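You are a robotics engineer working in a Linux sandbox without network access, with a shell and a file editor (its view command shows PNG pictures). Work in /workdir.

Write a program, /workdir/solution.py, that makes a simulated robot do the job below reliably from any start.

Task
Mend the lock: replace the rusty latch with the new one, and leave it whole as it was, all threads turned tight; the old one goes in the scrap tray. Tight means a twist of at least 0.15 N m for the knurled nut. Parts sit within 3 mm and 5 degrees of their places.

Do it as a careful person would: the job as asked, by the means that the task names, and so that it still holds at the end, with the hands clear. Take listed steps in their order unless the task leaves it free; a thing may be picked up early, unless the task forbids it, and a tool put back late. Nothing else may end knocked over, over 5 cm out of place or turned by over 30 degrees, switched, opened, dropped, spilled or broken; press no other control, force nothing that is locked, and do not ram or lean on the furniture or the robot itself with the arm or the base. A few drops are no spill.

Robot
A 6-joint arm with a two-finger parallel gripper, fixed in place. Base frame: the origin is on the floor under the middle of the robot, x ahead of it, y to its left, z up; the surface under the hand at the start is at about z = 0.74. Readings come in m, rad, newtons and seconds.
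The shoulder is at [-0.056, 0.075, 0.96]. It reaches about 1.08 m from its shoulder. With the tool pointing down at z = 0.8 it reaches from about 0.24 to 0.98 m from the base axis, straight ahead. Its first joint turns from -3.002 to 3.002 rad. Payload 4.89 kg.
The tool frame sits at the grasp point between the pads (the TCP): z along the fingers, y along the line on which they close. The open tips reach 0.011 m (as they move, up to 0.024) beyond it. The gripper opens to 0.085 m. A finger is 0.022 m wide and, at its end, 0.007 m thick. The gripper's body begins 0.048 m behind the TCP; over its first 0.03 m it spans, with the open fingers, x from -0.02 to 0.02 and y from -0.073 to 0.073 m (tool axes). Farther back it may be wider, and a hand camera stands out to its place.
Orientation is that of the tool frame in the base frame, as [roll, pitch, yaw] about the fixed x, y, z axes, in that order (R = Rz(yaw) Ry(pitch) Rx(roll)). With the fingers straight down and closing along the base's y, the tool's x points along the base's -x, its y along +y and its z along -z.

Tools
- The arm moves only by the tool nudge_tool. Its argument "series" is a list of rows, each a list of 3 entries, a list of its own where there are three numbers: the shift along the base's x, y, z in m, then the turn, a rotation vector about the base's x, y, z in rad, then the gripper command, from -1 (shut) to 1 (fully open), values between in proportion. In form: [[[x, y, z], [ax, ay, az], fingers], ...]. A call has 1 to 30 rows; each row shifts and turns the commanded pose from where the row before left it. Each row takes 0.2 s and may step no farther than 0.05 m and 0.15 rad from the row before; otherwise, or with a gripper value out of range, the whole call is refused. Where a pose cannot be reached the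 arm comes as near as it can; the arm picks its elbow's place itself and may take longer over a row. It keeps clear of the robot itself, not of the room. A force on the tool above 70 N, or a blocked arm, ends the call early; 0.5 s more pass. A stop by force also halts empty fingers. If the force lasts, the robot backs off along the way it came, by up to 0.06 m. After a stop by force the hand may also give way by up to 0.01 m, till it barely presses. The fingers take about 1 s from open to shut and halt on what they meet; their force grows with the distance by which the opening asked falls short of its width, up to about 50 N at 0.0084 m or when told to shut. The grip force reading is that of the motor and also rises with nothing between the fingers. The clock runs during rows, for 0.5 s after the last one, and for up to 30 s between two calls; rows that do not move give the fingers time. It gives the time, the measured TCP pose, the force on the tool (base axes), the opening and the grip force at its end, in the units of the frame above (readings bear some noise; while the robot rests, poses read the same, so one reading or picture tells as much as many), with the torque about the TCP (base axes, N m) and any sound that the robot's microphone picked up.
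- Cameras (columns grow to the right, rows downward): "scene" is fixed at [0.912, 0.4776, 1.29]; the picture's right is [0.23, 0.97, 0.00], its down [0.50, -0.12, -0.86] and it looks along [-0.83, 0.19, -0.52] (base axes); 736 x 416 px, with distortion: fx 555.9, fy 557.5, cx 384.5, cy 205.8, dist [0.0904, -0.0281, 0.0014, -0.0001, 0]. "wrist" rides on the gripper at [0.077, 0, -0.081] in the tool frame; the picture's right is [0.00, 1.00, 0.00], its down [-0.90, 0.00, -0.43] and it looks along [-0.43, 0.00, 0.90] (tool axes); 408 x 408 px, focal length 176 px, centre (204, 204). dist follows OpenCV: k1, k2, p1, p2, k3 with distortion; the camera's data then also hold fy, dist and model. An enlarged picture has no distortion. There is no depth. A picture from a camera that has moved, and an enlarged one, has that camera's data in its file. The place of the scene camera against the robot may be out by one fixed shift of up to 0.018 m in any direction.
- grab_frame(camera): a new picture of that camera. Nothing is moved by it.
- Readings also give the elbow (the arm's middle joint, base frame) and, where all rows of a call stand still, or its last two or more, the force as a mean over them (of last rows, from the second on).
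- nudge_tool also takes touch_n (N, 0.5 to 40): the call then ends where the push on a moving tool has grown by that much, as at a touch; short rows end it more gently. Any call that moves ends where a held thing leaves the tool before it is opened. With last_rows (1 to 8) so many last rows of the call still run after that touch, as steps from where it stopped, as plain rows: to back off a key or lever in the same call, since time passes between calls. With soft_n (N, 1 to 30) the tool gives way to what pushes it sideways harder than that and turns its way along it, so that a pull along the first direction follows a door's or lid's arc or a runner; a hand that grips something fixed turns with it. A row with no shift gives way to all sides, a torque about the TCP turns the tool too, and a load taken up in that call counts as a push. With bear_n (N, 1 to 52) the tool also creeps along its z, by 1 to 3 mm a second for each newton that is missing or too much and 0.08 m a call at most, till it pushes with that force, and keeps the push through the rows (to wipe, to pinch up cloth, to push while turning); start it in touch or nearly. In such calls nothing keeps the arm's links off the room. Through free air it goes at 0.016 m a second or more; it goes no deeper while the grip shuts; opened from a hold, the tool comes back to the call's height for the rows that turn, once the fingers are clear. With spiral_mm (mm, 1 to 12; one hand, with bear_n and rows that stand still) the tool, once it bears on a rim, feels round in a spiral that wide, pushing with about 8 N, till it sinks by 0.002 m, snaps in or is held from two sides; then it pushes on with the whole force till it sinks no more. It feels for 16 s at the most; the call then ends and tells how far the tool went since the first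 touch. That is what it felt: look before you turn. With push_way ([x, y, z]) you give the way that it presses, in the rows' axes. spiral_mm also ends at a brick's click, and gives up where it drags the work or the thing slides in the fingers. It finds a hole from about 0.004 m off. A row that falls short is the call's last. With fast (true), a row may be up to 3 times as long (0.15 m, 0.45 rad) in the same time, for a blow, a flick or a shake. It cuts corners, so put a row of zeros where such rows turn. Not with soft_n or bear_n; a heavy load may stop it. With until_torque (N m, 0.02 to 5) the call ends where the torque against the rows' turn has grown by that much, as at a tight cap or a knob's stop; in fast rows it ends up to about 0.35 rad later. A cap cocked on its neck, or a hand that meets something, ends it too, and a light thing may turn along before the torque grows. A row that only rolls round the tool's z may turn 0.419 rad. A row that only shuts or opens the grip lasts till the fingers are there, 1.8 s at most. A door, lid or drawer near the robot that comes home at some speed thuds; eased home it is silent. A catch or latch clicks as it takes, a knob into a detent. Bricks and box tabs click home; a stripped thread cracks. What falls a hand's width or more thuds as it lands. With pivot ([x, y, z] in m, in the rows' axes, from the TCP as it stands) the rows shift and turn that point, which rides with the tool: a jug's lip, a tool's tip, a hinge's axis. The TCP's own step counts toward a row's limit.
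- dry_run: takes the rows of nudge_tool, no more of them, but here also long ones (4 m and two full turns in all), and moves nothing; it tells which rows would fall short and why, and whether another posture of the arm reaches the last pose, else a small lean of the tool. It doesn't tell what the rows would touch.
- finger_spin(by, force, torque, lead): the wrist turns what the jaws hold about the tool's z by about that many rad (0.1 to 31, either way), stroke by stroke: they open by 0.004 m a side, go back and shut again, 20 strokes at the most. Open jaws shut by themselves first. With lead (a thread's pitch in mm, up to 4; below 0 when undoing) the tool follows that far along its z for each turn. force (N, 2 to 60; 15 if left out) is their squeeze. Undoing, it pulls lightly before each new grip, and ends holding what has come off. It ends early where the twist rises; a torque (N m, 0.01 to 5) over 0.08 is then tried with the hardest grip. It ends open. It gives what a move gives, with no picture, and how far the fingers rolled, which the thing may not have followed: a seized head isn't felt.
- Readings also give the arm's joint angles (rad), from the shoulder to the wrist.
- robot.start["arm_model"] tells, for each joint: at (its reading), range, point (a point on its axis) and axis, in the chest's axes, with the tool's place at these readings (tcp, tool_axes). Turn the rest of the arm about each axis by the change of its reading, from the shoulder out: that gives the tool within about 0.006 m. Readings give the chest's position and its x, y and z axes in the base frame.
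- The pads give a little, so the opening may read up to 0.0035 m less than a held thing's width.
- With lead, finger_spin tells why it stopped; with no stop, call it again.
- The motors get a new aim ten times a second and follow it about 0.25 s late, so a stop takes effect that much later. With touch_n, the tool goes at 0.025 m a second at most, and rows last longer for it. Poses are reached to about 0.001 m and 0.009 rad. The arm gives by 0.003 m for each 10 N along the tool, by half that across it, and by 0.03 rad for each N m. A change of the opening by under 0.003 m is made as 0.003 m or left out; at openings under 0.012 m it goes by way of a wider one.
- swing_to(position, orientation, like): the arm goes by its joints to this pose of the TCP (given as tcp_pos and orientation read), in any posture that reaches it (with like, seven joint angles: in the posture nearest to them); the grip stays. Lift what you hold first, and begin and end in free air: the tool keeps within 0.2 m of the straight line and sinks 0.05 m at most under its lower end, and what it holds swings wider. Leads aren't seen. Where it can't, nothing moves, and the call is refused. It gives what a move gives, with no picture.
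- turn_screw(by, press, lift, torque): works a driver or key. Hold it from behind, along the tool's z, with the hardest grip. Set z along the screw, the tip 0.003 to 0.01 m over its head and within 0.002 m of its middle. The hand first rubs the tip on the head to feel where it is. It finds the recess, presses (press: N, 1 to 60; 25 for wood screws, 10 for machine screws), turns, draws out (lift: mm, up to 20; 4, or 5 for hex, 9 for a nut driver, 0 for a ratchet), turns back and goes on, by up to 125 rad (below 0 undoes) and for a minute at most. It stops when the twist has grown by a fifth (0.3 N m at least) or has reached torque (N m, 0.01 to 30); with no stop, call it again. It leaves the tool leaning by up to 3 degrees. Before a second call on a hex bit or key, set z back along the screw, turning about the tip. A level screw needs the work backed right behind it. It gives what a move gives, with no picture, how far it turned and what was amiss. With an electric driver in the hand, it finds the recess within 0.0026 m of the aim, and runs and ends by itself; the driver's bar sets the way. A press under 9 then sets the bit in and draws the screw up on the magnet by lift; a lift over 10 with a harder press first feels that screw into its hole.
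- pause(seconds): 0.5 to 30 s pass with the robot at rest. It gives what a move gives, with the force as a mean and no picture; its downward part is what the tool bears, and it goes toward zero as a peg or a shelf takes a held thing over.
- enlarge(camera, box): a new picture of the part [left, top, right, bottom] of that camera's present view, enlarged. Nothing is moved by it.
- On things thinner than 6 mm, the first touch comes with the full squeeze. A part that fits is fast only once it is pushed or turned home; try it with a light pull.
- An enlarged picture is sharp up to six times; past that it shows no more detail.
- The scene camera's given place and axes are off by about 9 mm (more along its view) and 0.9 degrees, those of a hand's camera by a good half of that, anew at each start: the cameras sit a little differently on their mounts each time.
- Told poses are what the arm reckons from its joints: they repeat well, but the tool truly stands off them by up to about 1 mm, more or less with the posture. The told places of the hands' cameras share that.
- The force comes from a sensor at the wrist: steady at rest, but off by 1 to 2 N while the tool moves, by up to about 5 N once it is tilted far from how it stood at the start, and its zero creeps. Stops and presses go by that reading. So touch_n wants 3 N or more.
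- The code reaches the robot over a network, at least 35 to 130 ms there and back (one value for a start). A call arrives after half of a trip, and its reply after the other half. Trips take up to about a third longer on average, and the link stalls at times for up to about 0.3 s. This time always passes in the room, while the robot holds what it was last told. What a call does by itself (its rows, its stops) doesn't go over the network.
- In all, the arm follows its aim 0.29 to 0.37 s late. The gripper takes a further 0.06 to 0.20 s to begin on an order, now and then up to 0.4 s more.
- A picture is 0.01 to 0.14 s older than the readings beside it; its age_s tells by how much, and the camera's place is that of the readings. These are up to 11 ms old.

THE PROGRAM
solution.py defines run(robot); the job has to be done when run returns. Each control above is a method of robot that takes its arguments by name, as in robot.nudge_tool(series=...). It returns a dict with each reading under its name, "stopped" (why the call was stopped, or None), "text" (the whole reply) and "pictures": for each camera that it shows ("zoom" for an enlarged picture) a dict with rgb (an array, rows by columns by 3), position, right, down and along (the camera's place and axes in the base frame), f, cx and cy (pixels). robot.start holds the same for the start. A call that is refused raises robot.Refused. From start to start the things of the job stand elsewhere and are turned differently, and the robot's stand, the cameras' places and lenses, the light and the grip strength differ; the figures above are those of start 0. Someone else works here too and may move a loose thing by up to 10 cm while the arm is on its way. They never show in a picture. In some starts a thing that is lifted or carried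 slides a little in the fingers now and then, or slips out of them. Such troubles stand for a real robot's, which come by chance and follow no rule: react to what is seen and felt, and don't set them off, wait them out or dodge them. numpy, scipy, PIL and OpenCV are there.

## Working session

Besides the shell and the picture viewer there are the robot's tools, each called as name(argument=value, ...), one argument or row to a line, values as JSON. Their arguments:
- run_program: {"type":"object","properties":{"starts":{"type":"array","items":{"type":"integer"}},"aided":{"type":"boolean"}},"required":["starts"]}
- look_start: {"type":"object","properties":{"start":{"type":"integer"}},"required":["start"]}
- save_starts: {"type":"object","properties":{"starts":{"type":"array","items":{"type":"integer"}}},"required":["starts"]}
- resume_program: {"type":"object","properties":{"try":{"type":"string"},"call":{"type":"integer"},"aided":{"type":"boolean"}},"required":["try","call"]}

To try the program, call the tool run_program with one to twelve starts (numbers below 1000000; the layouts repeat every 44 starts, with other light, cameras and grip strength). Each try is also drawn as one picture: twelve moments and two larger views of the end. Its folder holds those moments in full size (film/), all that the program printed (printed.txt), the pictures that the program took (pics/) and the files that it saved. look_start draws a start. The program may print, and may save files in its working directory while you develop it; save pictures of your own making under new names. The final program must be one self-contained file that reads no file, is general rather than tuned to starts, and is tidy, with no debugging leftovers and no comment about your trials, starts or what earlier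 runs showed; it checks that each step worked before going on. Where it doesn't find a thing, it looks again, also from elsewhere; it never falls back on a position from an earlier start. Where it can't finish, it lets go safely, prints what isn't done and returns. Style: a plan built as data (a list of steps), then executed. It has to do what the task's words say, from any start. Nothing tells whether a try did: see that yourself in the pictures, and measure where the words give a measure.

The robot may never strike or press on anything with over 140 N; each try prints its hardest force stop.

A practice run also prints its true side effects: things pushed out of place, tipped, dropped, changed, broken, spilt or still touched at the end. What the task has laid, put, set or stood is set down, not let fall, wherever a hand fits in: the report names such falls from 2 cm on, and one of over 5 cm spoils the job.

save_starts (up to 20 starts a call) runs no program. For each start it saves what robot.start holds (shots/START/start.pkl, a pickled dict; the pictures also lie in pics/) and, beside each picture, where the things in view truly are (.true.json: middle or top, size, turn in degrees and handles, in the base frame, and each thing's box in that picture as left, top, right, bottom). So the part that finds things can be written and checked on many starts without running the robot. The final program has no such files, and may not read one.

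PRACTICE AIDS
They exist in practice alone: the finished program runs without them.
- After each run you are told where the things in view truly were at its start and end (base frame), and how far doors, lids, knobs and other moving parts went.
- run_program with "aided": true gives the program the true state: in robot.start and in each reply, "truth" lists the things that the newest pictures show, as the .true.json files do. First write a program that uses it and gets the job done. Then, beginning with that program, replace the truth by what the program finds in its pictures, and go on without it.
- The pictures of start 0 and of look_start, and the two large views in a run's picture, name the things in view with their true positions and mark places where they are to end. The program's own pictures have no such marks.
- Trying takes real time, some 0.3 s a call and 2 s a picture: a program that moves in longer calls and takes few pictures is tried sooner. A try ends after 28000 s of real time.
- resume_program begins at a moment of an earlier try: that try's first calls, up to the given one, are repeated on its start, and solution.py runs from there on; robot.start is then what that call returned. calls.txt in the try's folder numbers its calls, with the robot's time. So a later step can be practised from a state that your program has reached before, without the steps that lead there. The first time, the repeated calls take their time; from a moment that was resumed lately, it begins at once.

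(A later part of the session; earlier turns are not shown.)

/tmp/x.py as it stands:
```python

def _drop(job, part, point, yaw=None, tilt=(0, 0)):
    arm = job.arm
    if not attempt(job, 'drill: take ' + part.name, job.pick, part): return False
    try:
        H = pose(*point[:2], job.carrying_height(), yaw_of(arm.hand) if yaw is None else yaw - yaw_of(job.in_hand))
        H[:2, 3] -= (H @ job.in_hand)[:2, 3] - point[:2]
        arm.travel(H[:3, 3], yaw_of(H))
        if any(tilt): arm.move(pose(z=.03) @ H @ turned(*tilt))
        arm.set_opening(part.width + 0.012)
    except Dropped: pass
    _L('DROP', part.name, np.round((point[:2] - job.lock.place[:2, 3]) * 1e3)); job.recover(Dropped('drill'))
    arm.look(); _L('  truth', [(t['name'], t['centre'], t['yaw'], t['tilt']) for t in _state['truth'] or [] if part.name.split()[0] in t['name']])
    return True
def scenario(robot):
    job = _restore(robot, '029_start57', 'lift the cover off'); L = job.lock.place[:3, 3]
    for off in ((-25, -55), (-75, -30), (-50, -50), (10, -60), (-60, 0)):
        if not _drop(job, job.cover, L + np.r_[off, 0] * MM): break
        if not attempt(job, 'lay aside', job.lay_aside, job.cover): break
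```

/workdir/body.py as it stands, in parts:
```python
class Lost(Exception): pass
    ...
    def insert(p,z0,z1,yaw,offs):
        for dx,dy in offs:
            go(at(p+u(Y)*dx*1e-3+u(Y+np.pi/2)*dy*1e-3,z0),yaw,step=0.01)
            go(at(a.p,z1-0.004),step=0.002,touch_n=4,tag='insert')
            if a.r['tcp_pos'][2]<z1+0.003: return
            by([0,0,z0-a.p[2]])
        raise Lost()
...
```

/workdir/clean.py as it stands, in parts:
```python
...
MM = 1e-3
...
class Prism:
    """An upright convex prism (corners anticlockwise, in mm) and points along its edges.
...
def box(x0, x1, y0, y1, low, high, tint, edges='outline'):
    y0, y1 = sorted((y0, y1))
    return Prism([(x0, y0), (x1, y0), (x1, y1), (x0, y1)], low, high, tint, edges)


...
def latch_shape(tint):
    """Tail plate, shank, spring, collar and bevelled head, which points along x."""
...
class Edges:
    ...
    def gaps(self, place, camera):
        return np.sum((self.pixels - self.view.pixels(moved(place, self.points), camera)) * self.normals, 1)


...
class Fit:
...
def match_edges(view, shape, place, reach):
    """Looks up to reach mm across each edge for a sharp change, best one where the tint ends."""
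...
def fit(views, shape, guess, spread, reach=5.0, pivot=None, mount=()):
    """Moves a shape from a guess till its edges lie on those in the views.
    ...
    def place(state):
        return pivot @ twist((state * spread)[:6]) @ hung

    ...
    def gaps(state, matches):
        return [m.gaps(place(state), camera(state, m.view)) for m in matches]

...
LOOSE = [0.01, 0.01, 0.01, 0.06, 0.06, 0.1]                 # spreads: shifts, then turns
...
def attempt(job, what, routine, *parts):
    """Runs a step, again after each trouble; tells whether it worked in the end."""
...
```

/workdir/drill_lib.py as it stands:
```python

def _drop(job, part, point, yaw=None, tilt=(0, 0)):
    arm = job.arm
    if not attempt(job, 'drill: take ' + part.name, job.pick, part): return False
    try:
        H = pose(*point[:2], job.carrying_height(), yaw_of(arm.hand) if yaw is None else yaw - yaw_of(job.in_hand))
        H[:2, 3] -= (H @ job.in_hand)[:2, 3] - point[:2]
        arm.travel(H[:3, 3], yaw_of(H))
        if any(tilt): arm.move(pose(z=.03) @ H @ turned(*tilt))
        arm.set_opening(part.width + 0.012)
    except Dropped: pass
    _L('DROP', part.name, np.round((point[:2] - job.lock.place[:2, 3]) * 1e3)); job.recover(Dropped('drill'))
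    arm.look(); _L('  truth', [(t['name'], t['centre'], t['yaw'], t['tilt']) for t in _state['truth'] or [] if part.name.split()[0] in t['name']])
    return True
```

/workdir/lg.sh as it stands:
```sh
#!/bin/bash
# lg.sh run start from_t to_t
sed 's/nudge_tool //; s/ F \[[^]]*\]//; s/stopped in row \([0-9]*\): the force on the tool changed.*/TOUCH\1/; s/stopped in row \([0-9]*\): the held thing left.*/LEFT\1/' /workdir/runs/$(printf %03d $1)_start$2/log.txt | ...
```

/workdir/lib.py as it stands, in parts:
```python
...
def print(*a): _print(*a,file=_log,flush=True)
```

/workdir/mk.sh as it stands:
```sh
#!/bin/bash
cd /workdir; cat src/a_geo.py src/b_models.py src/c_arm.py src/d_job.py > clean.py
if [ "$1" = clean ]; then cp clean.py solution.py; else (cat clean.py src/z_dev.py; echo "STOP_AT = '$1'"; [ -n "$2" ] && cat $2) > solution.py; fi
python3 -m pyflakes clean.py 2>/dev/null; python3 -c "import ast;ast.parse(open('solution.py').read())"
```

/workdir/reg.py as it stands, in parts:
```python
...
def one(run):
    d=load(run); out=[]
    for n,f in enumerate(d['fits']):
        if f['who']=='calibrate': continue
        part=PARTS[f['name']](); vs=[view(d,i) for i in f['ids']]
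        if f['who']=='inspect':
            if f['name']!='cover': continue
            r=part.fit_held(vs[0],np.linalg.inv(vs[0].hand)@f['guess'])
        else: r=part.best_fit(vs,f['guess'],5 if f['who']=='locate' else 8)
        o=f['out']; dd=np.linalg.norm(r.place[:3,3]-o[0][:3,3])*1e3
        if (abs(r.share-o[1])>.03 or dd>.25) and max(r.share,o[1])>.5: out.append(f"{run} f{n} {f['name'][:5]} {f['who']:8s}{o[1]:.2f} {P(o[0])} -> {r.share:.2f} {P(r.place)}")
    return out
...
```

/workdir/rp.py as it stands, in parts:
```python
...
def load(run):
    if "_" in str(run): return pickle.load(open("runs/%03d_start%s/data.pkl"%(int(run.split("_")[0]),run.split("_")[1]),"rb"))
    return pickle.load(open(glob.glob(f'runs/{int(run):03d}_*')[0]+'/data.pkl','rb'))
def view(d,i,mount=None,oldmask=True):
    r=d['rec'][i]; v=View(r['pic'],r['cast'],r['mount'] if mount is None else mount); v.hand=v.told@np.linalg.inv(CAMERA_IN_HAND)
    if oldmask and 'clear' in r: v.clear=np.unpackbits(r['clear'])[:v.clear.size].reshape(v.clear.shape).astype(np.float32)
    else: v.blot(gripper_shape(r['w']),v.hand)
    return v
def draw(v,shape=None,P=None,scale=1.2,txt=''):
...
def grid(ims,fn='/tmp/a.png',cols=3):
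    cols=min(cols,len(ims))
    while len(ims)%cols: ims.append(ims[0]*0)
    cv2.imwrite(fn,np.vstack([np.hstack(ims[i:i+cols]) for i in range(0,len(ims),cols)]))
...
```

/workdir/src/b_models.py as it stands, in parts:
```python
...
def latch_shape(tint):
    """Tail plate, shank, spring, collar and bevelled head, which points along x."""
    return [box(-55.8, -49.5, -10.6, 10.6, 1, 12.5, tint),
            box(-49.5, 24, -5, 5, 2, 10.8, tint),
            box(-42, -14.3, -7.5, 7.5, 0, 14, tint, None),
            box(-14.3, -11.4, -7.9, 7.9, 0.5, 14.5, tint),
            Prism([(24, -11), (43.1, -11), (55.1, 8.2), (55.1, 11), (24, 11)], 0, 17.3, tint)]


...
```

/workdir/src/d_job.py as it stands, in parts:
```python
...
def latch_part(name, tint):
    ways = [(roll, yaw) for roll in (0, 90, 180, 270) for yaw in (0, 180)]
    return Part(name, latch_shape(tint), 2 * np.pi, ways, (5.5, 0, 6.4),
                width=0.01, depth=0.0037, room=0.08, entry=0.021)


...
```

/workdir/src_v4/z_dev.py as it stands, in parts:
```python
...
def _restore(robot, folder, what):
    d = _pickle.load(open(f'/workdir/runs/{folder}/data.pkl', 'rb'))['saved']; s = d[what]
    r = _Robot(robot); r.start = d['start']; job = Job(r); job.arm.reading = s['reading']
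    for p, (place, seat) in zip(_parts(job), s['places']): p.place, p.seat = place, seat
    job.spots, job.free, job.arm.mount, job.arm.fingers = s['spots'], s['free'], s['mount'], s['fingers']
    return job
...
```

```bash
cd /workdir; ./lg.sh 31 57 | grep -v "align\|search" | awk '!/ spot / || $6>0.55' | cut -c1-150 | grep -v "^[0-9.]* [0-9]* \[.*w 0.0[0-9]* *$"
```

```text
0.0 STEP drill: take cover call 0 cpu 1
525.4 fit#0 locate cover [0, 1] 0.97 (455.7 699.8 781.9 | 0.3 0.1 0.2) T[0.455, 0.7, 0.794] 0.0 0
541.0 DROP cover [-25. -55.]
541.0 TROUBLE drill
543.6 15 pause [424.4 638.8 840.7] w 0.0381 
546.1 truth [('lock cover', [0.422, 0.567, 0.752], 6.0, 0)]
546.1 STEP lay aside call 18 cpu 1
550.5 fit#1 locate cover [4, 5] 0.15 (420.0 636.9 739.7 | 0.6 -0.1 178.5) T[0.422, 0.567, 0.752] 6.0 0
557.9 fit#2 spot cover [7] 0.92 (423.2 566.4 740.0 | -0.2 -0.1 6.0) T[0.422, 0.567, 0.752] 6.0 0
560.2 fit#3 confirm cover [7, 8] 0.91 (423.1 566.5 740.1 | -0.0 -0.1 6.1) T[0.422, 0.567, 0.752] 6.0 0
566.6 fit#4 locate cover [9, 10] 0.97 (422.6 566.7 739.8 | 0.1 0.1 6.1) T[0.422, 0.567, 0.752] 6.0 0
584.6 fit#5 inspect cover [12] 0.99 (436.0 479.7 811.9 | -0.2 -0.4 6.1) hand (6.1 6.3 -29.4 | -0.0 -0.2 -0.1) T[0.435, 0.48, 0.824] 6.0 1
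591.5 47 [429.9 473. 769. ] w 0.026 TOUCH24
601.5 fit#6 locate cover [13, 14] 0.96 (435.5 479.6 739.8 | 0.1 0.2 6.1) T[0.435, 0.48, 0.752] 6.0 0
601.5 STEP drill: take cover call 55 cpu 3
604.6 fit#7 locate cover [15, 16] 0.98 (435.3 479.5 740.0 | 0.1 0.0 6.1) T[0.435, 0.48, 0.752] 6.0 0
621.0 67 [430. 473.3 841.5] w 0.0 LEFT9
621.0 TROUBLE it left the fingers
623.6 68 pause [429.9 473.3 841.4] w 0.0 
630.7 fit#8 locate cover [18, 19] 0.97 (435.0 479.3 739.6 | 0.1 0.0 6.0) T[0.435, 0.479, 0.752] 6.0 0
651.2 DROP cover [-75. -30.]
651.2 TROUBLE drill
653.8 86 pause [375.1 662.7 840.6] w 0.0381 
656.3 truth [('lock cover', [0.351, 0.659, 0.777], -11.0, 27)]
656.3 STEP lay aside call 89 cpu 4
660.6 fit#9 locate cover [22, 23] 0.18 (369.6 662.2 751.2 | 3.0 -0.0 -0.0) T[0.351, 0.659, 0.777] -11.0 27
667.8 fit#10 spot cover [25] 0.97 (356.7 657.9 766.2 | -0.0 -26.6 -10.5) T[0.351, 0.659, 0.777] -11.0 27
670.1 fit#11 confirm cover [25, 26] 0.97 (356.6 658.0 766.2 | 0.1 -26.6 -10.5) T[0.351, 0.659, 0.777] -11.0 27
677.7 fit#12 locate cover [27, 28] 0.95 (356.8 658.1 766.4 | 0.0 -26.4 -10.5) T[0.351, 0.659, 0.777] -11.0 27
697.3 fit#13 inspect cover [31] 0.97 (453.4 450.9 836.7 | 0.1 -24.2 -40.3) hand (10.5 6.3 -29.6 | -0.1 -23.9 3.7) T[0.449, 0.455, 0.848] -40.0 24
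707.6 120 [441.1 455. 772.1] w 0.026 TOUCH30
719.7 fit#14 locate cover [32, 33] 0.98 (443.8 460.5 740.0 | 0.0 0.2 -40.0) T[0.443, 0.461, 0.752] -40.0 0
719.7 STEP drill: take cover call 128 cpu 6
722.9 fit#15 locate cover [34, 35] 0.98 (443.7 460.5 740.1 | 0.1 0.2 -40.0) T[0.443, 0.461, 0.752] -40.0 0
743.2 DROP cover [-50. -50.]
743.2 TROUBLE drill
745.8 143 pause [397.6 649.3 839.8] w 0.0381 
748.3 truth [('lock cover', [0.387, 0.572, 0.762], -50.0, 10)]
748.3 STEP lay aside call 146 cpu 6
761.0 fit#16 locate cover [38, 39] 0.08 (399.0 651.5 728.0 | -4.4 1.4 -37.7) T[0.387, 0.572, 0.762] -50.0 10
769.3 fit#17 spot cover [41] 0.96 (389.1 572.9 749.3 | 9.2 3.2 -49.8) T[0.387, 0.572, 0.762] -50.0 10
771.6 fit#18 confirm cover [41, 42] 0.92 (389.1 572.9 749.4 | 9.1 3.2 -49.8) T[0.387, 0.572, 0.762] -50.0 10
776.3 fit#19 locate cover [43, 44] 0.98 (388.7 573.1 750.1 | 9.1 3.4 -49.9) T[0.387, 0.572, 0.762] -50.0 10
796.3 173 [439.3 454.1 849.4] w 0.0 LEFT18
796.3 TROUBLE it left the fingers
799.1 174 pause [439. 454.1 849.7] w 0.0 
809.6 fit#20 locate cover [46, 47] 0.32 (441.3 460.2 740.3 | -0.1 0.5 25.5) T[0.439, 0.466, 0.752] 25.0 0
815.6 fit#21 spot cover [49] 0.99 (439.2 465.4 739.7 | 0.0 0.0 25.5) T[0.439, 0.466, 0.752] 25.0 0
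818.0 fit#22 confirm cover [49, 50] 0.99 (439.2 465.4 739.4 | 0.1 -0.0 25.5) T[0.439, 0.466, 0.752] 25.0 0
823.2 fit#23 locate cover [51, 52] 0.98 (439.0 465.2 739.8 | 0.1 0.1 25.5) T[0.439, 0.466, 0.752] 25.0 0
842.4 fit#24 inspect cover [55] 0.98 (435.3 480.6 811.1 | 0.3 0.4 25.5) hand (6.5 6.3 -30.0 | -0.0 0.2 -0.3) T[0.435, 0.48, 0.823] 25.0 1
849.3 206 [432.9 471.2 769.6] w 0.026 TOUCH25
859.1 fit#25 locate cover [56, 57] 0.99 (436.5 479.1 739.9 | 0.1 0.1 25.5) T[0.436, 0.479, 0.752] 25.0 0
859.1 STEP drill: take cover call 214 cpu 10
862.3 fit#26 locate cover [58, 59] 0.97 (436.5 479.2 739.7 | 0.1 0.0 25.5) T[0.436, 0.479, 0.752] 25.0 0
883.6 DROP cover [ 10. -60.]
883.6 TROUBLE drill
886.2 231 pause [463.1 631.8 840.1] w 0.0381 
888.7 truth [('lock cover', [0.476, 0.608, 0.765], 2.0, 18)]
888.7 STEP lay aside call 234 cpu 11
893.0 fit#27 locate cover [63, 64] 0.15 (463.8 628.4 740.3 | 4.7 2.5 25.4) T[0.476, 0.608, 0.765] 2.0 18
914.5 fit#40 spot cover [80] 0.86 (481.4 611.8 749.6 | 17.7 0.2 1.8) T[0.476, 0.608, 0.765] 2.0 18
916.6 fit#41 confirm cover [80, 81] 0.82 (479.9 612.1 751.9 | 17.7 0.6 1.8) T[0.476, 0.608, 0.765] 2.0 18
924.9 fit#42 locate cover [82, 83] 0.94 (476.5 611.0 753.3 | 18.0 -0.4 1.7) T[0.476, 0.608, 0.765] 2.0 18
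943.6 fit#43 inspect cover [85] 0.99 (437.6 465.7 823.0 | 15.6 -0.4 46.2) hand (8.9 -5.6 -29.1 | 15.8 -0.2 -89.8) T[0.44, 0.464, 0.835] 46.0 16
952.6 281 [439.8 455.4 770.3] w 0.026 TOUCH27
966.2 fit#44 locate cover [86, 87] 0.98 (443.9 459.9 739.8 | 0.0 0.1 46.2) T[0.444, 0.46, 0.752] 46.0 0
966.2 STEP drill: take cover call 289 cpu 16
969.4 fit#45 locate cover [88, 89] 0.99 (444.0 459.7 740.0 | 0.1 0.1 46.2) T[0.444, 0.46, 0.752] 46.0 0
991.6 DROP cover [-60. 0.]
991.6 TROUBLE drill
994.2 306 pause [395.9 691.7 841.3] w 0.0381 
996.7 truth [('lock cover', [0.368, 0.697, 0.783], 41.0, 27)]
996.7 STEP lay aside call 309 cpu 17
1001.0 fit#46 locate cover [93, 94] 0.06 (395.4 687.2 739.4 | 1.5 -1.0 48.6) T[0.368, 0.697, 0.783] 41.0 27
1006.6 fit#47 spot cover [96] 0.96 (374.2 696.6 772.5 | -18.8 -19.7 41.6) T[0.368, 0.697, 0.783] 41.0 27
1009.0 fit#48 confirm cover [96, 97] 0.96 (374.2 696.7 772.5 | -18.9 -19.6 41.6) T[0.368, 0.697, 0.783] 41.0 27
1016.2 fit#49 locate cover [98, 99] 0.93 (374.5 696.9 772.5 | -18.5 -19.4 41.6) T[0.368, 0.697, 0.783] 41.0 27
1031.6 336 [367.3 689.7 841.5] w 0.0 LEFT7
1031.6 TROUBLE it left the fingers
1034.2 337 pause [367.3 689.6 841.5] w 0.0 
1042.9 fit#50 locate cover [102, 103] 0.34 (366.5 695.3 738.2 | 7.1 -14.3 -140.5) T[0.359, 0.699, 0.779] 44.0 23
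1048.8 fit#52 spot cover [106] 0.97 (363.7 698.8 768.1 | -15.9 -17.0 44.5) T[0.359, 0.699, 0.779] 44.0 23
1051.4 fit#53 confirm cover [106, 107] 0.96 (363.8 698.8 768.2 | -16.1 -17.0 44.5) T[0.359, 0.699, 0.779] 44.0 23
1058.4 fit#54 locate cover [108, 109] 0.95 (363.9 698.7 768.3 | -15.9 -16.9 44.5) T[0.359, 0.699, 0.779] 44.0 23
1077.1 fit#55 inspect cover [111] 0.98 (452.6 451.6 839.8 | -15.4 -17.0 0.9) hand (5.6 8.8 -30.1 | -15.6 -16.7 44.6) T[0.448, 0.455, 0.851] 1.0 23
1088.7 370 [442.4 449.6 769.8] w 0.0252 TOUCH4
1100.7 fit#56 locate cover [112, 113] 0.98 (444.0 460.0 739.7 | 0.1 0.1 -1.4) T[0.444, 0.46, 0.752] -2.0 0
```

```bash
cd /workdir; cat > d3.py <<'EOF'
def scenario(robot):
    job = _restore(robot, '029_start57', 'put the rusty latch in the scrap tray'); L = job.lock.place[:3, 3]
    for off, yaw in (((0, 20), 20), ((-30, 20), 0), ((-70, 25), -10), ((-95, 35), 0), ((-130, 45), 30), ((-160, 55), 80), ((0, 0), 70)):
        if not _drop(job, job.rusty, L + np.r_[off, 0] * MM, np.radians(yaw)): break
        if not attempt(job, 'scrap', job.scrap, job.rusty): break
EOF
cat drill_lib.py d3.py > /tmp/x.py; ./mk.sh '' /tmp/x.py
```

```text
(no output)
```

resume_program(
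  try="029_start57",
  call=128,
  aided=true,
)

```text
start 57: the program ran to its end; ended at 1291 s after 512 calls; force stops 0; side effects: none; picture: runs/032_start57/film.png
truly, at the start (base frame, m): new latch middle [0.255, 0.584, 0.748], turned 65.0 degrees; lock cover middle [0.455, 0.7, 0.794], turned 0.0 degrees; knurled nut middle [0.408, 0.672, 0.791], turned 0.0 degrees; knurled nut middle [0.499, 0.697, 0.791], turned 0.0 degrees; rusty latch middle [0.476, 0.719, 0.769], turned 0.0 degrees; scrap tray top [0.268, 0.754, 0.744], turned -171.0 degrees
truly, at the end (base frame, m): new latch middle [0.255, 0.584, 0.748], turned 65.0 degrees; lock cover middle [0.435, 0.48, 0.752], turned 0.0 degrees; knurled nut middle [0.53, 0.572, 0.746], turned 136.0 degrees; knurled nut middle [0.303, 0.483, 0.746], turned -56.0 degrees; rusty latch middle [0.266, 0.753, 0.752], turned 8.0 degrees; scrap tray top [0.265, 0.752, 0.744], turned -173.0 degrees; scrap tray middle [0.265, 0.752, 0.751], turned -173.0 degrees; leaflet middle [0.186, 0.972, 0.873], turned -6.0 degrees; shank middle [0.653, 0.69, 0.779], turned 0.0 degrees; leather sole middle [0.705, 0.799, 0.779], turned 0.0 degrees
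Trouble while trying to drill: take rusty latch: it left the fingers
Trouble while trying to drill: take rusty latch: it left the fingers
```

```bash
cd /workdir; ./lg.sh 32 57 | grep -v "align\|search\|pause" | awk '!/ spot / || $7>0.55' | cut -c1-150 | grep -v "^[0-9.]* [0-9]* \[.*w 0.0[0-9]* *$" | grep -v "scrap tray\|TROUBLE drill\|STEP"
```

```text
566.4 fit#0 locate rusty latch [0, 1] 0.96 (476.3 718.8 760.7 | 0.8 0.3 0.3) T[0.476, 0.719, 0.769] 0.0 0
585.6 DROP rusty latch [ 0. 20.]
590.9 truth [('rusty latch', [0.459, 0.708, 0.774], 23.0, 90)]
595.6 fit#1 locate rusty latch [4, 5] 0.25 (453.7 725.3 751.1 | -90.9 1.3 -156.5) T[0.459, 0.708, 0.774] 23.0 90
602.6 fit#2 spot rusty latch [7] 0.93 (462.9 699.5 774.6 | -89.0 2.5 23.8) T[0.459, 0.708, 0.774] 23.0 90
605.5 fit#3 confirm rusty latch [7, 8] 0.81 (462.7 699.6 773.8 | -88.5 1.8 23.5) T[0.459, 0.708, 0.774] 23.0 90
611.8 fit#4 locate rusty latch [9, 10] 0.75 (462.9 699.5 773.3 | -90.6 0.7 23.6) T[0.459, 0.708, 0.774] 23.0 90
615.3 fit#5 locate rusty latch [11, 12] 0.71 (462.8 699.3 773.8 | -91.0 1.2 23.7) T[0.459, 0.708, 0.774] 23.0 90
640.1 fit#7 inspect rusty latch [17] 0.64 (269.9 745.0 823.2 | -89.6 0.9 9.0) hand (-5.1 -6.3 -20.8 | -90.0 0.9 -0.0) T[0.268, 0.754, 0.824] 9.0 90
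646.9 59 [273.5 753.5 776.9] w 0.0109 TOUCH25
660.3 fit#9 locate rusty latch [20, 21] 0.76 (269.5 746.4 754.9 | -90.6 -0.6 9.8) T[0.268, 0.755, 0.755] 10.0 90
663.8 fit#10 locate rusty latch [22, 23] 0.77 (269.6 746.4 755.2 | -90.6 0.1 9.7) T[0.268, 0.755, 0.755] 10.0 90
684.5 DROP rusty latch [-30. 20.]
689.6 truth [('rusty latch', [0.434, 0.712, 0.78], 11.0, 169)]
694.3 fit#11 locate rusty latch [26, 27] 0.24 (436.0 735.3 756.2 | -91.4 -2.9 177.1) T[0.434, 0.712, 0.78] 11.0 169
702.0 fit#12 spot rusty latch [29] 0.98 (435.9 712.2 787.8 | -177.9 10.3 10.8) T[0.434, 0.712, 0.78] 11.0 169
704.8 fit#13 confirm rusty latch [29, 30] 0.97 (436.0 712.1 788.6 | -177.8 11.2 10.9) T[0.434, 0.712, 0.78] 11.0 169
711.6 fit#14 locate rusty latch [31, 32] 0.98 (436.0 711.9 788.8 | -177.3 11.2 11.0) T[0.434, 0.712, 0.78] 11.0 169
715.4 fit#15 locate rusty latch [33, 34] 0.98 (435.9 712.0 788.1 | -177.1 10.9 11.0) T[0.434, 0.712, 0.78] 11.0 169
736.1 fit#17 inspect rusty latch [38] 1.00 (268.7 756.2 839.1 | -179.9 12.1 9.4) hand (-3.7 0.1 -11.1 | 180.0 12.2 -0.0) T[0.267, 0.756, 0.83] 9.0 169
743.1 126 [273.3 757.3 782.6] w 0.0101 TOUCH25
756.0 fit#19 locate rusty latch [41, 42] 0.95 (265.1 755.2 759.5 | -179.0 -2.8 9.6) T[0.265, 0.756, 0.751] 9.0 177
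759.5 fit#20 locate rusty latch [43, 44] 0.98 (265.3 755.3 759.4 | -179.2 -2.8 9.6) T[0.265, 0.756, 0.751] 9.0 177
779.9 DROP rusty latch [-70. 25.]
785.0 truth [('rusty latch', [0.376, 0.732, 0.781], -11.0, 96)]
789.5 fit#21 locate rusty latch [47, 48] 0.38 (395.9 728.0 762.8 | -174.2 -4.7 -9.3) T[0.376, 0.732, 0.781] -11.0 96
798.0 fit#22 spot rusty latch [50] 0.71 (378.6 741.8 774.9 | 93.4 -12.3 -8.5) T[0.376, 0.732, 0.781] -11.0 96
800.9 fit#23 confirm rusty latch [50, 51] 0.78 (377.5 740.3 780.4 | 96.3 -18.6 -10.1) T[0.376, 0.732, 0.781] -11.0 96
808.6 fit#24 locate rusty latch [52, 53] 0.74 (378.1 739.9 780.8 | 95.6 -18.1 -10.7) T[0.376, 0.732, 0.781] -11.0 96
812.0 fit#25 locate rusty latch [54, 55] 0.69 (378.2 740.2 781.0 | 95.9 -18.2 -10.9) T[0.376, 0.732, 0.781] -11.0 96
833.6 fit#27 inspect rusty latch [60] 0.64 (266.6 761.1 840.5 | 90.1 -15.8 7.4) hand (-5.7 6.1 -19.2 | 89.9 -15.5 0.1) T[0.267, 0.752, 0.839] 7.0 90
839.9 195 [273.6 755.1 792.9] w 0.0109 TOUCH22
841.5 196 [273.6 754.7 792.4] w 0.0109 TOUCH5
854.4 fit#29 locate rusty latch [63, 64] 0.75 (265.3 759.0 755.1 | 91.7 1.2 7.7) T[0.266, 0.75, 0.755] 7.0 90
857.8 fit#30 locate rusty latch [65, 66] 0.78 (265.1 758.8 754.7 | 91.8 -0.0 7.8) T[0.266, 0.75, 0.755] 7.0 90
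879.0 DROP rusty latch [-95. 35.]
884.1 truth [('rusty latch', [0.324, 0.774, 0.764], 28.0, 86)]
888.8 fit#31 locate rusty latch [70, 71] 0.15 (365.8 729.1 749.4 | -179.1 1.5 -178.4) T[0.322, 0.777, 0.764] 27.0 87
896.7 fit#32 spot rusty latch [73] 0.83 (318.6 785.1 762.5 | 88.2 -7.2 28.7) T[0.322, 0.777, 0.764] 27.0 87
899.5 fit#33 confirm rusty latch [73, 74] 0.77 (318.3 785.1 762.3 | 88.2 -8.6 27.9) T[0.322, 0.777, 0.764] 27.0 87
905.6 fit#34 locate rusty latch [75, 76] 0.77 (318.3 784.4 766.6 | 87.8 -4.9 27.9) T[0.322, 0.777, 0.764] 27.0 87
909.0 fit#35 locate rusty latch [77, 78] 0.74 (318.7 784.5 766.7 | 87.4 -5.0 27.9) T[0.322, 0.777, 0.764] 27.0 87
930.1 fit#37 inspect rusty latch [82] 0.69 (265.0 759.5 825.3 | 90.1 -7.6 7.2) hand (-5.7 6.2 -22.6 | 90.0 -7.9 0.0) T[0.266, 0.75, 0.824] 7.0 89
936.1 265 [271.2 753.9 788.3] w 0.0109 TOUCH20
937.6 266 [271.4 754.1 787.4] w 0.0109 TOUCH4
950.8 fit#39 locate rusty latch [85, 86] 0.75 (264.8 758.5 754.8 | 92.0 -0.2 7.4) T[0.265, 0.75, 0.755] 7.0 90
954.3 fit#40 locate rusty latch [87, 88] 0.74 (264.9 758.5 755.5 | 91.8 1.6 7.5) T[0.265, 0.75, 0.755] 7.0 90
975.4 DROP rusty latch [-130. 45.]
980.5 truth [('rusty latch', [0.3, 0.769, 0.763], 49.0, 13)]
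985.1 fit#41 locate rusty latch [92, 93] 0.08 (332.7 734.7 752.2 | 89.7 -3.5 -148.6) T[0.3, 0.769, 0.763] 49.0 13
991.7 fit#42 spot rusty latch [95] 0.99 (300.1 770.8 753.0 | 10.1 -8.9 49.2) T[0.3, 0.769, 0.763] 49.0 13
994.8 fit#43 confirm rusty latch [95, 96] 0.91 (300.3 770.7 754.4 | 9.9 -8.8 49.3) T[0.3, 0.769, 0.763] 49.0 13
1000.1 fit#44 locate rusty latch [97, 98] 0.92 (300.3 771.4 754.0 | 9.6 -8.4 49.2) T[0.3, 0.769, 0.763] 49.0 13
1003.8 fit#45 locate rusty latch [99, 100] 0.97 (300.2 771.0 754.2 | 9.2 -8.9 49.1) T[0.3, 0.769, 0.763] 49.0 13
1028.8 fit#47 inspect rusty latch [104] 1.00 (271.1 753.5 819.1 | -0.2 -10.0 6.9) hand (-4.4 0.2 -27.2 | -0.0 -10.0 -0.0) T[0.269, 0.754, 0.827] 7.0 1
1036.9 337 [275.8 754.3 770.8] w 0.0101 TOUCH26
1051.1 fit#49 locate rusty latch [107, 108] 0.99 (267.3 753.1 743.2 | 1.5 -0.2 7.7) T[0.267, 0.753, 0.752] 8.0 0
1054.7 fit#50 locate rusty latch [109, 110] 0.99 (267.3 753.4 743.1 | 1.5 -0.2 7.7) T[0.267, 0.753, 0.752] 8.0 0
1071.7 364 [272.4 753.6 792.6] w 0.0 LEFT8
1071.7 TROUBLE it left the fingers
1083.0 fit#51 locate rusty latch [114, 115] 0.97 (267.4 751.2 743.5 | 1.7 0.1 8.8) T[0.267, 0.751, 0.752] 9.0 0
1099.0 380 [273. 752.4 807.3] w 0.0 LEFT4
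1099.0 TROUBLE it left the fingers
1109.8 fit#52 locate rusty latch [117, 118] 0.97 (265.9 750.9 743.1 | 1.5 0.5 9.3) T[0.265, 0.751, 0.752] 9.0 0
1132.5 DROP rusty latch [-160. 55.]
1137.8 truth [('rusty latch', [0.296, 0.754, 0.77], 79.0, 0)]
1142.3 fit#53 locate rusty latch [121, 122] 0.99 (296.8 754.2 760.9 | 0.2 -0.6 79.7) T[0.296, 0.754, 0.77] 79.0 0
1145.8 fit#54 locate rusty latch [123, 124] 1.00 (296.9 754.1 761.3 | 0.0 -0.3 79.7) T[0.296, 0.754, 0.77] 79.0 0
1171.3 fit#56 inspect rusty latch [128] 0.98 (267.5 753.6 811.6 | 0.0 -0.3 7.1) hand (-5.0 0.2 -27.2 | -0.0 -0.3 -0.0) T[0.267, 0.754, 0.821] 7.0 0
1178.2 429 [271.8 753.1 770.1] w 0.0101 TOUCH25
1191.6 fit#58 locate rusty latch [131, 132] 0.99 (266.6 752.3 743.3 | 1.3 -0.2 7.8) T[0.266, 0.752, 0.752] 8.0 0
1195.1 fit#59 locate rusty latch [133, 134] 0.98 (266.7 752.3 743.1 | 1.3 -0.2 7.8) T[0.266, 0.752, 0.752] 8.0 0
1218.6 DROP rusty latch [0. 0.]
1223.9 truth [('rusty latch', [0.449, 0.691, 0.79], 78.0, 0)]
1228.5 fit#60 locate rusty latch [138, 139] 0.41 (447.2 704.1 756.0 | 91.1 6.7 75.9) T[0.449, 0.691, 0.79] 78.0 0
1234.4 fit#61 spot rusty latch [141] 0.99 (449.9 691.2 782.0 | -1.2 0.1 78.0) T[0.449, 0.691, 0.79] 78.0 0
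1237.2 fit#62 confirm rusty latch [141, 142] 0.95 (449.7 691.5 781.4 | 0.1 0.1 77.9) T[0.449, 0.691, 0.79] 78.0 0
1242.8 fit#63 locate rusty latch [143, 144] 0.99 (449.8 691.4 781.6 | -0.3 0.0 77.9) T[0.449, 0.691, 0.79] 78.0 0
1246.3 fit#64 locate rusty latch [145, 146] 0.99 (449.7 691.4 781.8 | -0.6 0.2 78.0) T[0.449, 0.691, 0.79] 78.0 0
1270.5 fit#66 inspect rusty latch [150] 1.00 (267.2 753.3 811.1 | 0.1 -0.0 7.2) hand (-5.2 0.2 -27.5 | -0.0 -0.2 -0.0) T[0.266, 0.753, 0.82] 7.0 0
1277.5 500 [272.1 754. 770.7] w 0.0101 TOUCH25
1290.8 fit#68 locate rusty latch [153, 154] 0.99 (267.1 753.3 743.0 | 1.2 -0.4 7.8) T[0.266, 0.753, 0.752] 8.0 0
```

```bash
cd /workdir; python3 - <<'EOF'
import sys; sys.path.insert(0,'/workdir')
from rp import *
d=load('32_57'); ims=[]
for n in (9,24,34):
    f=d['fits'][n]
    i=f['ids'][-1]
    v=view(d,i); ims.append(draw(v,latch_shape('rust'),f['out'][0],scale=1.5,txt=str(n)))
grid(ims,cols=3)
EOF
```

```text
(no output)
```

View /tmp/a.png

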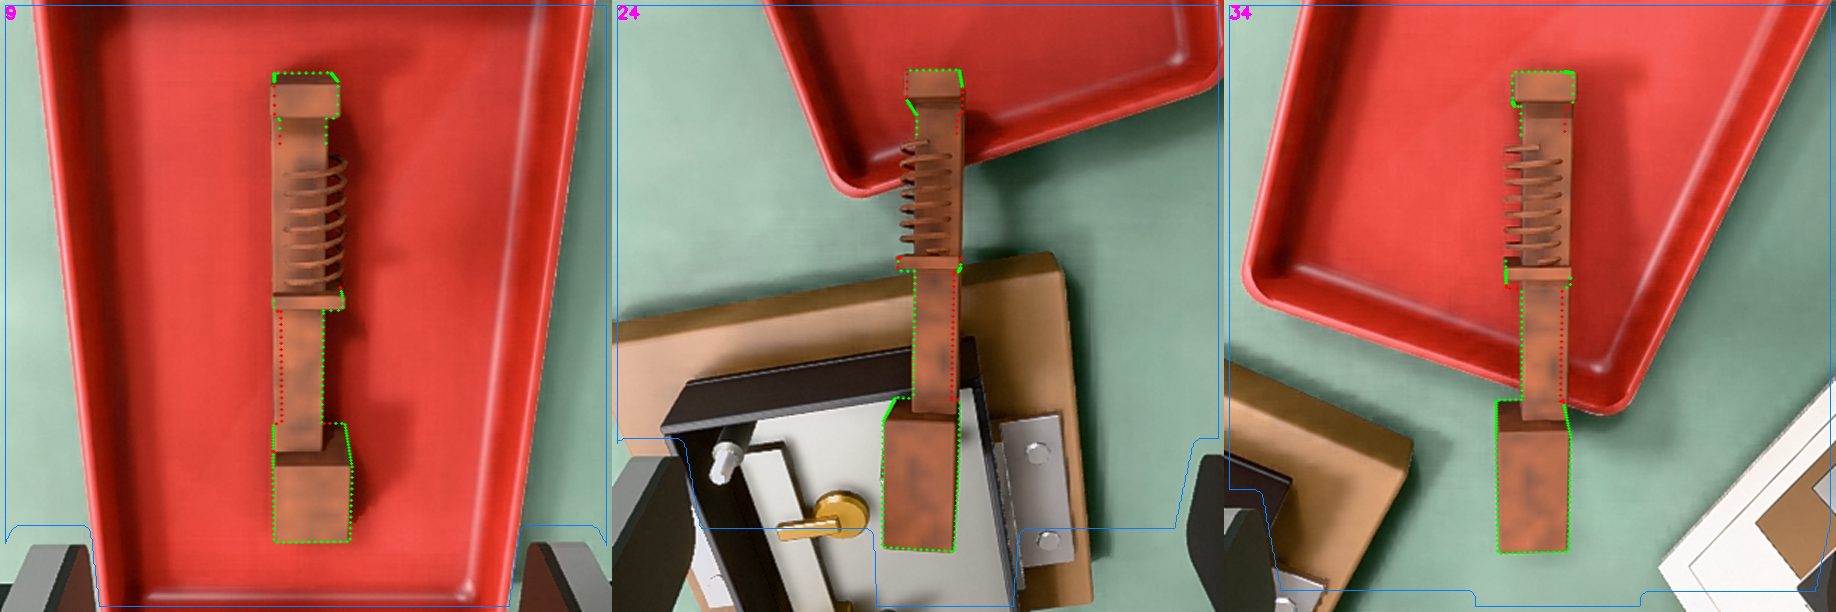

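```bash
cd /workdir; python3 - <<'EOF'
p='src/b_models.py'; s=open(p).read()
s=s.replace("box(-55.8, -49.5, -10.6, 10.6, 1, 12.5, tint)","box(-55.8, -49.5, -10.6, 10.6, 0, 12.5, tint)")
s=s.replace("box(-49.5, 24, -5, 5, 2, 10.8, tint)","box(-49.5, 24, -5, 5, 0, 10.8, tint)")
s=s.replace("box(-14.3, -11.4, -7.9, 7.9, 0.5, 14.5, tint)","box(-14.3, -11.4, -7.9, 7.9, 0, 14.5, tint)")
open(p,'w').write(s)
p='src/d_job.py'; s=open(p).read()
s=s.replace("(5.5, 0, 6.4),\n                width=0.01, depth=0.0037","(5.5, 0, 5.4),\n                width=0.01, depth=0.0027")
open(p,'w').write(s)
p='reg.py'; s=open(p).read()
s=s.replace("        if f['who']=='calibrate': continue\n","        if f['who']=='calibrate' or os.environ.get('N','') not in f['name']: continue\n").replace("import sys","import sys,os").replace("            if f['name']!='cover': continue\n","")
s=s.replace("abs(r.share-o[1])>.03 or dd>.25","abs(r.share-o[1])>.04 or dd>float(os.environ.get('D',.25))")
open(p,'w').write(s)
EOF
./mk.sh; N=latch D=1.5 python3 reg.py 32_57 | cut -c7-130; echo; N=latch D=.35 python3 reg.py 29_57 29_59 29_60 29_61 29_62 29_63 29_64 29_66 29_67 29_73 | grep -v "spot\|confirm"
```

```text
f2 rusty spot    0.93 (462.9 699.5 774.6 | -89 2 24) -> 0.97 (462.8 699.8 773.6 | -88 2 23)
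f3 rusty confirm 0.81 (462.7 699.6 773.8 | -89 2 24) -> 0.94 (462.6 699.8 773.6 | -88 2 23)
f4 rusty locate  0.75 (462.9 699.5 773.3 | -91 1 24) -> 0.96 (462.8 699.7 773.0 | -90 1 23)
f5 rusty locate  0.71 (462.8 699.3 773.8 | -91 1 24) -> 0.91 (462.7 699.5 773.6 | -91 1 23)
f7 rusty inspect 0.64 (269.9 745.0 823.2 | -90 1 9) -> 0.98 (269.6 746.0 824.0 | -90 2 9)
f9 rusty locate  0.76 (269.5 746.4 754.9 | -91 -1 10) -> 0.96 (269.5 746.5 754.3 | -90 -1 10)
f10 rusty locate  0.77 (269.6 746.4 755.2 | -91 0 10) -> 0.92 (269.6 746.5 754.1 | -90 -1 10)
f17 rusty inspect 1.00 (268.7 756.2 839.1 | -180 12 9) -> 0.89 (268.7 756.2 839.2 | -180 12 9)
f21 rusty locate  0.38 (395.9 728.0 762.8 | -174 -5 -9) -> 0.80 (379.3 739.3 777.1 | 92 -15 -11)
f22 rusty spot    0.71 (378.6 741.8 774.9 | 93 -12 -9) -> 0.93 (378.2 740.9 777.7 | 96 -15 -9)
f23 rusty confirm 0.78 (377.5 740.3 780.4 | 96 -19 -10) -> 0.97 (377.5 740.3 780.3 | 97 -19 -10)
f24 rusty locate  0.74 (378.1 739.9 780.8 | 96 -18 -11) -> 0.83 (377.9 739.9 781.0 | 95 -19 -11)
f25 rusty locate  0.69 (378.2 740.2 781.0 | 96 -18 -11) -> 0.78 (378.0 740.0 781.0 | 95 -18 -11)
f27 rusty inspect 0.64 (266.6 761.1 840.5 | 90 -16 7) -> 1.00 (266.6 760.6 838.6 | 90 -19 7)
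f29 rusty locate  0.75 (265.3 759.0 755.1 | 92 1 8) -> 0.94 (265.2 759.0 754.4 | 92 -0 8)
f30 rusty locate  0.78 (265.1 758.8 754.7 | 92 -0 8) -> 0.98 (265.2 758.7 754.4 | 91 -0 8)
f32 rusty spot    0.83 (318.6 785.1 762.5 | 88 -7 29) -> 1.00 (318.6 785.1 762.3 | 89 -7 29)
f33 rusty confirm 0.77 (318.3 785.1 762.3 | 88 -9 28) -> 0.93 (318.3 785.0 762.2 | 89 -9 28)
f34 rusty locate  0.77 (318.3 784.4 766.6 | 88 -5 28) -> 0.95 (319.1 784.5 763.7 | 88 -8 28)
f35 rusty locate  0.74 (318.7 784.5 766.7 | 87 -5 28) -> 0.97 (319.3 784.7 763.7 | 88 -8 28)
f37 rusty inspect 0.69 (265.0 759.5 825.3 | 90 -8 7) -> 0.96 (265.2 758.7 825.6 | 90 -7 7)
f39 rusty locate  0.75 (264.8 758.5 754.8 | 92 -0 7) -> 0.97 (264.8 758.5 754.4 | 92 -1 7)
f40 rusty locate  0.74 (264.9 758.5 755.5 | 92 2 8) -> 0.95 (264.8 758.5 754.6 | 92 0 7)
f60 rusty locate  0.41 (447.2 704.1 756.0 | 91 7 76) -> 0.52 (446.1 701.5 769.9 | 89 10 76)

29_59 f24 rusty inspect 1.00 (207.9 612.8 810.6 | -0 -2 107) -> 1.00 (207.9 612.9 811.4 | -0 -2 107)
29_60 f24 rusty inspect 0.97 (390.6 635.1 812.4 | 0 0 119) -> 1.00 (390.6 635.2 814.2 | 0 -1 119)
29_60 f28 new l inspect 1.00 (526.4 768.1 813.2 | -0 -2 -0) -> 1.00 (526.5 768.1 814.1 | -0 -3 -0)
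29_61 f31 new l inspect 1.00 (526.4 769.6 810.7 | 0 -1 -0) -> 1.00 (526.4 769.6 811.1 | 0 -1 -0)
29_62 f30 rusty inspect 1.00 (40.8 667.2 813.9 | 0 -2 31) -> 1.00 (40.9 667.3 814.8 | 0 -3 31)
29_62 f34 new l inspect 0.98 (425.7 817.6 813.2 | -0 -2 -0) -> 0.98 (425.9 817.6 813.9 | -0 -3 -0)
29_62 f35 new l locate  0.92 (426.0 818.8 760.1 | -0 -0 -1) -> 0.89 (426.3 819.3 759.6 | 1 0 -1)
29_63 f21 rusty locate  0.98 (525.9 768.7 760.9 | 1 0 0) -> 0.92 (525.9 768.8 761.3 | 2 1 0)
29_63 f22 rusty locate  0.96 (525.7 768.8 760.7 | 1 -0 0) -> 0.93 (525.7 769.0 761.1 | 2 1 0)
29_63 f24 rusty inspect 1.00 (297.1 790.4 812.5 | 0 -1 152) -> 1.00 (297.0 790.4 813.4 | 0 -2 152)
29_63 f29 new l locate  0.88 (526.5 768.5 761.0 | 0 1 -0) -> 0.85 (526.8 769.0 760.6 | 2 1 -0)
29_64 f21 rusty locate  0.95 (475.0 719.6 760.7 | 1 0 0) -> 0.93 (474.9 719.6 761.1 | 1 1 0)
29_64 f24 rusty inspect 1.00 (194.5 739.7 812.9 | 0 -1 71) -> 1.00 (194.6 739.8 813.8 | 0 -2 71)
29_64 f29 new l inspect 1.00 (474.5 720.1 811.6 | -0 -3 0) -> 0.98 (474.5 720.1 812.1 | -0 -3 0)
29_64 f30 new l locate  0.91 (474.9 719.9 759.2 | 0 -1 0) -> 0.91 (474.6 720.0 760.0 | 1 -0 0)
29_67 f24 rusty inspect 1.00 (338.0 692.6 812.3 | 0 -1 109) -> 1.00 (337.9 692.7 812.9 | 0 -1 109)
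29_67 f28 new l inspect 0.97 (527.9 668.2 811.0 | -0 -1 -0) -> 0.97 (528.0 668.2 811.4 | -0 -2 -0)
29_67 f29 new l locate  0.89 (526.6 669.8 761.8 | 1 3 -0) -> 0.84 (526.5 669.8 761.9 | 1 3 -0)
29_73 f21 rusty locate  0.97 (475.8 818.2 761.0 | 1 1 0) -> 0.92 (475.8 818.5 761.4 | 2 1 0)
29_73 f24 rusty inspect 1.00 (111.1 832.9 812.6 | 0 -1 -0) -> 1.00 (111.2 832.9 813.0 | 0 -2 -0)
29_73 f28 new l inspect 0.98 (476.4 816.4 810.9 | 0 -1 0) -> 0.98 (476.4 816.4 811.3 | 0 -2 0)
```

```bash
cd /workdir; python3 - <<'EOF'
import sys; sys.path.insert(0,'/workdir')
from rp import *
ims=[]
for run,n,t in (('29_63',21,'rust'),('29_63',29,'brass'),('29_60',28,'brass')):
    d=load(run); f=d['fits'][n]
    for i in f['ids'][:1]:
        v=view(d,i); ims.append(draw(v,latch_shape(t),f['out'][0],scale=1.6,txt=str(n)))
grid(ims,cols=3)
EOF
```

```text
(no output)
```

View /tmp/a.png

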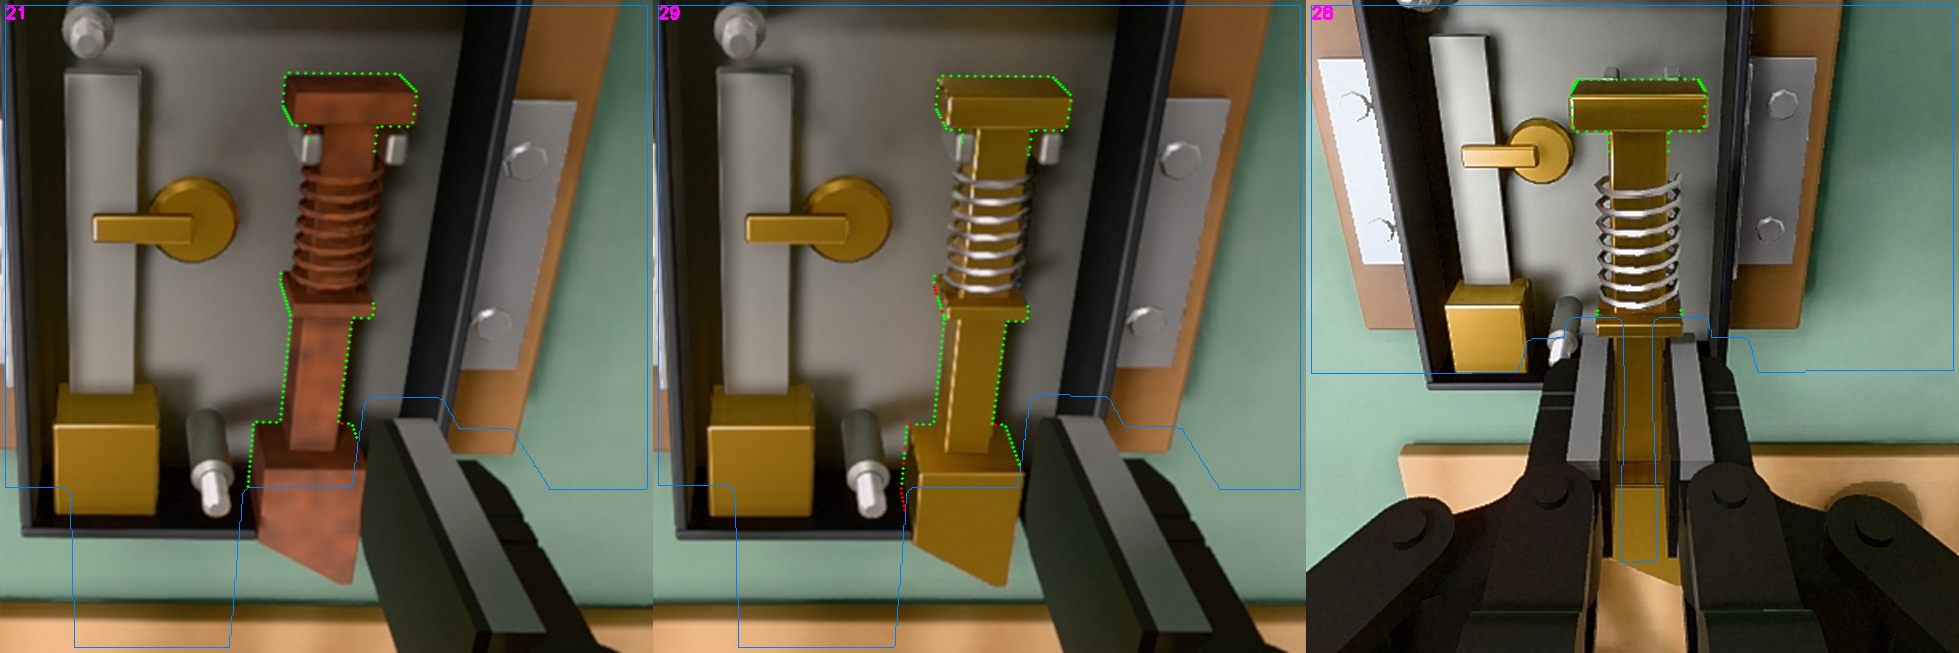

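```bash
cd /workdir; cat > dims2.py <<'EOF'
from rp import *
from multiprocessing import Pool
names='tl th sl sh cl ch hl hh tw sw cw hw'.split()
p0=np.array([0,12.5,0,10.8,0,14.5,0,17.3,10.6,5,7.9,11.])
def shape(p,tint):
    tl,th,sl,sh,cl,ch,hl,hh,tw,sw,cw,hw=p
    return [box(-55.8, -49.5, -tw, tw, tl, th, tint), box(-49.5, 24, -sw, sw, sl, sh, tint), box(-42, -14.3, -7.5, 7.5, 0, 14, tint, None),
            box(-14.3, -11.4, -cw, cw, cl, ch, tint), Prism([(24, -hw), (43.1, -hw), (55.1, hw-2.8), (55.1, hw), (24, hw)], hl, hh, tint)]
S=[]
for run in '32_57 29_59 29_60 29_62 29_63 29_64 29_73'.split():
    d=load(run)
    for n,f in enumerate(d['fits']):
        if 'latch' in f['name'] and f['who']=='locate' and f['out'][1]>.65 and (run!='32_57' or n in (4,9,14,19,24,29,34,39)):
            S.append((run,n,[view(d,i) for i in f['ids']],f['out'][0],'rust' if 'rusty' in f['name'] else 'brass'))
    del d
def one(a):
    k,p=a; run,n,vs,pl,t=S[k]; sh=shape(p,t); r=fit(vs,sh,pl,LOOSE,2); c=0;N=0
    for v in vs:
        m=match_edges(v,sh,r.place,1.); g=m.gaps(r.place,v.camera); c+=np.sum(np.exp(-.5*(g/.3)**2)*(m.merit>.1)); N+=len(g)
    return c/N
if __name__=='__main__':
  with Pool(2) as pool:
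    def cost(p): 
        o=np.array(pool.map(one,[(k,p) for k in range(len(S))])); return o.mean(),o[:8].mean(),o[8:].mean()
    old=p0.copy(); old[[0,2,4]]=1,2,.5; print(len(S),'old',np.round(cost(old),3),'new',np.round(cost(p0),3),flush=True)
    p=p0.copy(); best=cost(p)
    for step in (.6,.3,.2):
        for i in range(len(p)):
            for sgn in (1,-1):
                ok=False
                while True:
                    q=p.copy(); q[i]+=sgn*step; c=cost(q)
                    if c[0]>best[0]+.0005: p,best,ok=q,c,True
                    else: break
                if ok: break
        print(dict(zip(names,np.round(p,1).tolist())),np.round(best,3),flush=True)
EOF
timeout 570 python3 dims2.py
```

```text
39 old [0.76 0.64 0.79] new [0.77 0.77 0.77]
{'tl': 1.8, 'th': 12.5, 'sl': 0.0, 'sh': 10.8, 'cl': 0.0, 'ch': 14.5, 'hl': 0.0, 'hh': 16.7, 'tw': 10.6, 'sw': 5.0, 'cw': 7.9, 'hw': 11.0} [0.79 0.78 0.79]
{'tl': 1.8, 'th': 12.5, 'sl': 0.0, 'sh': 10.8, 'cl': 0.0, 'ch': 14.5, 'hl': 0.0, 'hh': 16.7, 'tw': 10.6, 'sw': 5.0, 'cw': 7.9, 'hw': 11.0} [0.79 0.78 0.79]
{'tl': 1.8, 'th': 12.7, 'sl': 0.0, 'sh': 10.8, 'cl': 0.0, 'ch': 14.7, 'hl': -0.2, 'hh': 16.7, 'tw': 10.6, 'sw': 4.8, 'cw': 7.9, 'hw': 10.8} [0.8  0.79 0.81]
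```

```bash
cd /workdir; python3 - <<'EOF'
s=open('dims2.py').read()
s=s.replace("names='tl th sl sh cl ch hl hh tw sw cw hw'.split()","names='t0 t1 c0 c1 h0 h1 h2 th sh ch hh tw sw cw hw'.split()")
s=s.replace("p0=np.array([0,12.5,0,10.8,0,14.5,0,17.3,10.6,5,7.9,11.])","p0=np.array([-55.3,-49.5,-14.3,-11.4,24,43.1,55.1,12.7,10.8,14.7,16.7,10.6,4.9,7.9,10.9])")
a=s.index("    tl,th,sl"); b=s.index("S=[]")
s=s[:a]+'''    t0,t1,c0,c1,h0,h1,h2,th,sh,ch,hh,tw,sw,cw,hw=p
    return [box(t0, t1, -tw, tw, 0, th, tint), box(t1, h0, -sw, sw, 0, sh, tint), box(-42, c0, -7.5, 7.5, 0, 14, tint, None),
            box(c0, c1, -cw, cw, 0, ch, tint), Prism([(h0, -hw), (h1, -hw), (h2, hw-2.8), (h2, hw), (h0, hw)], 0, hh, tint)]
'''+s[b:]
s=s.replace("old=p0.copy(); old[[0,2,4]]=1,2,.5; print(len(S),'old',np.round(cost(old),3),","print(len(S),").replace("(.6,.3,.2)","(.4,.2,.2)")
open('dims2.py','w').write(s)
EOF
timeout 570 python3 dims2.py
```

```text
39 new [0.83 0.84 0.82]
{'t0': -55.3, 't1': -49.5, 'c0': -13.5, 'c1': -11.4, 'h0': 24.0, 'h1': 43.1, 'h2': 55.1, 'th': 12.7, 'sh': 10.8, 'ch': 14.7, 'hh': 16.7, 'tw': 10.6, 'sw': 4.9, 'cw': 7.9, 'hw': 10.9} [0.83 0.84 0.83]
{'t0': -55.1, 't1': -49.5, 'c0': -13.5, 'c1': -11.4, 'h0': 24.0, 'h1': 43.1, 'h2': 55.3, 'th': 12.7, 'sh': 10.6, 'ch': 14.7, 'hh': 16.7, 'tw': 10.8, 'sw': 4.9, 'cw': 7.9, 'hw': 10.9} [0.84 0.84 0.84]
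{'t0': -55.1, 't1': -49.5, 'c0': -13.5, 'c1': -11.4, 'h0': 24.0, 'h1': 43.1, 'h2': 55.3, 'th': 12.7, 'sh': 10.6, 'ch': 14.7, 'hh': 16.7, 'tw': 10.8, 'sw': 4.9, 'cw': 7.9, 'hw': 10.9} [0.84 0.84 0.84]
```

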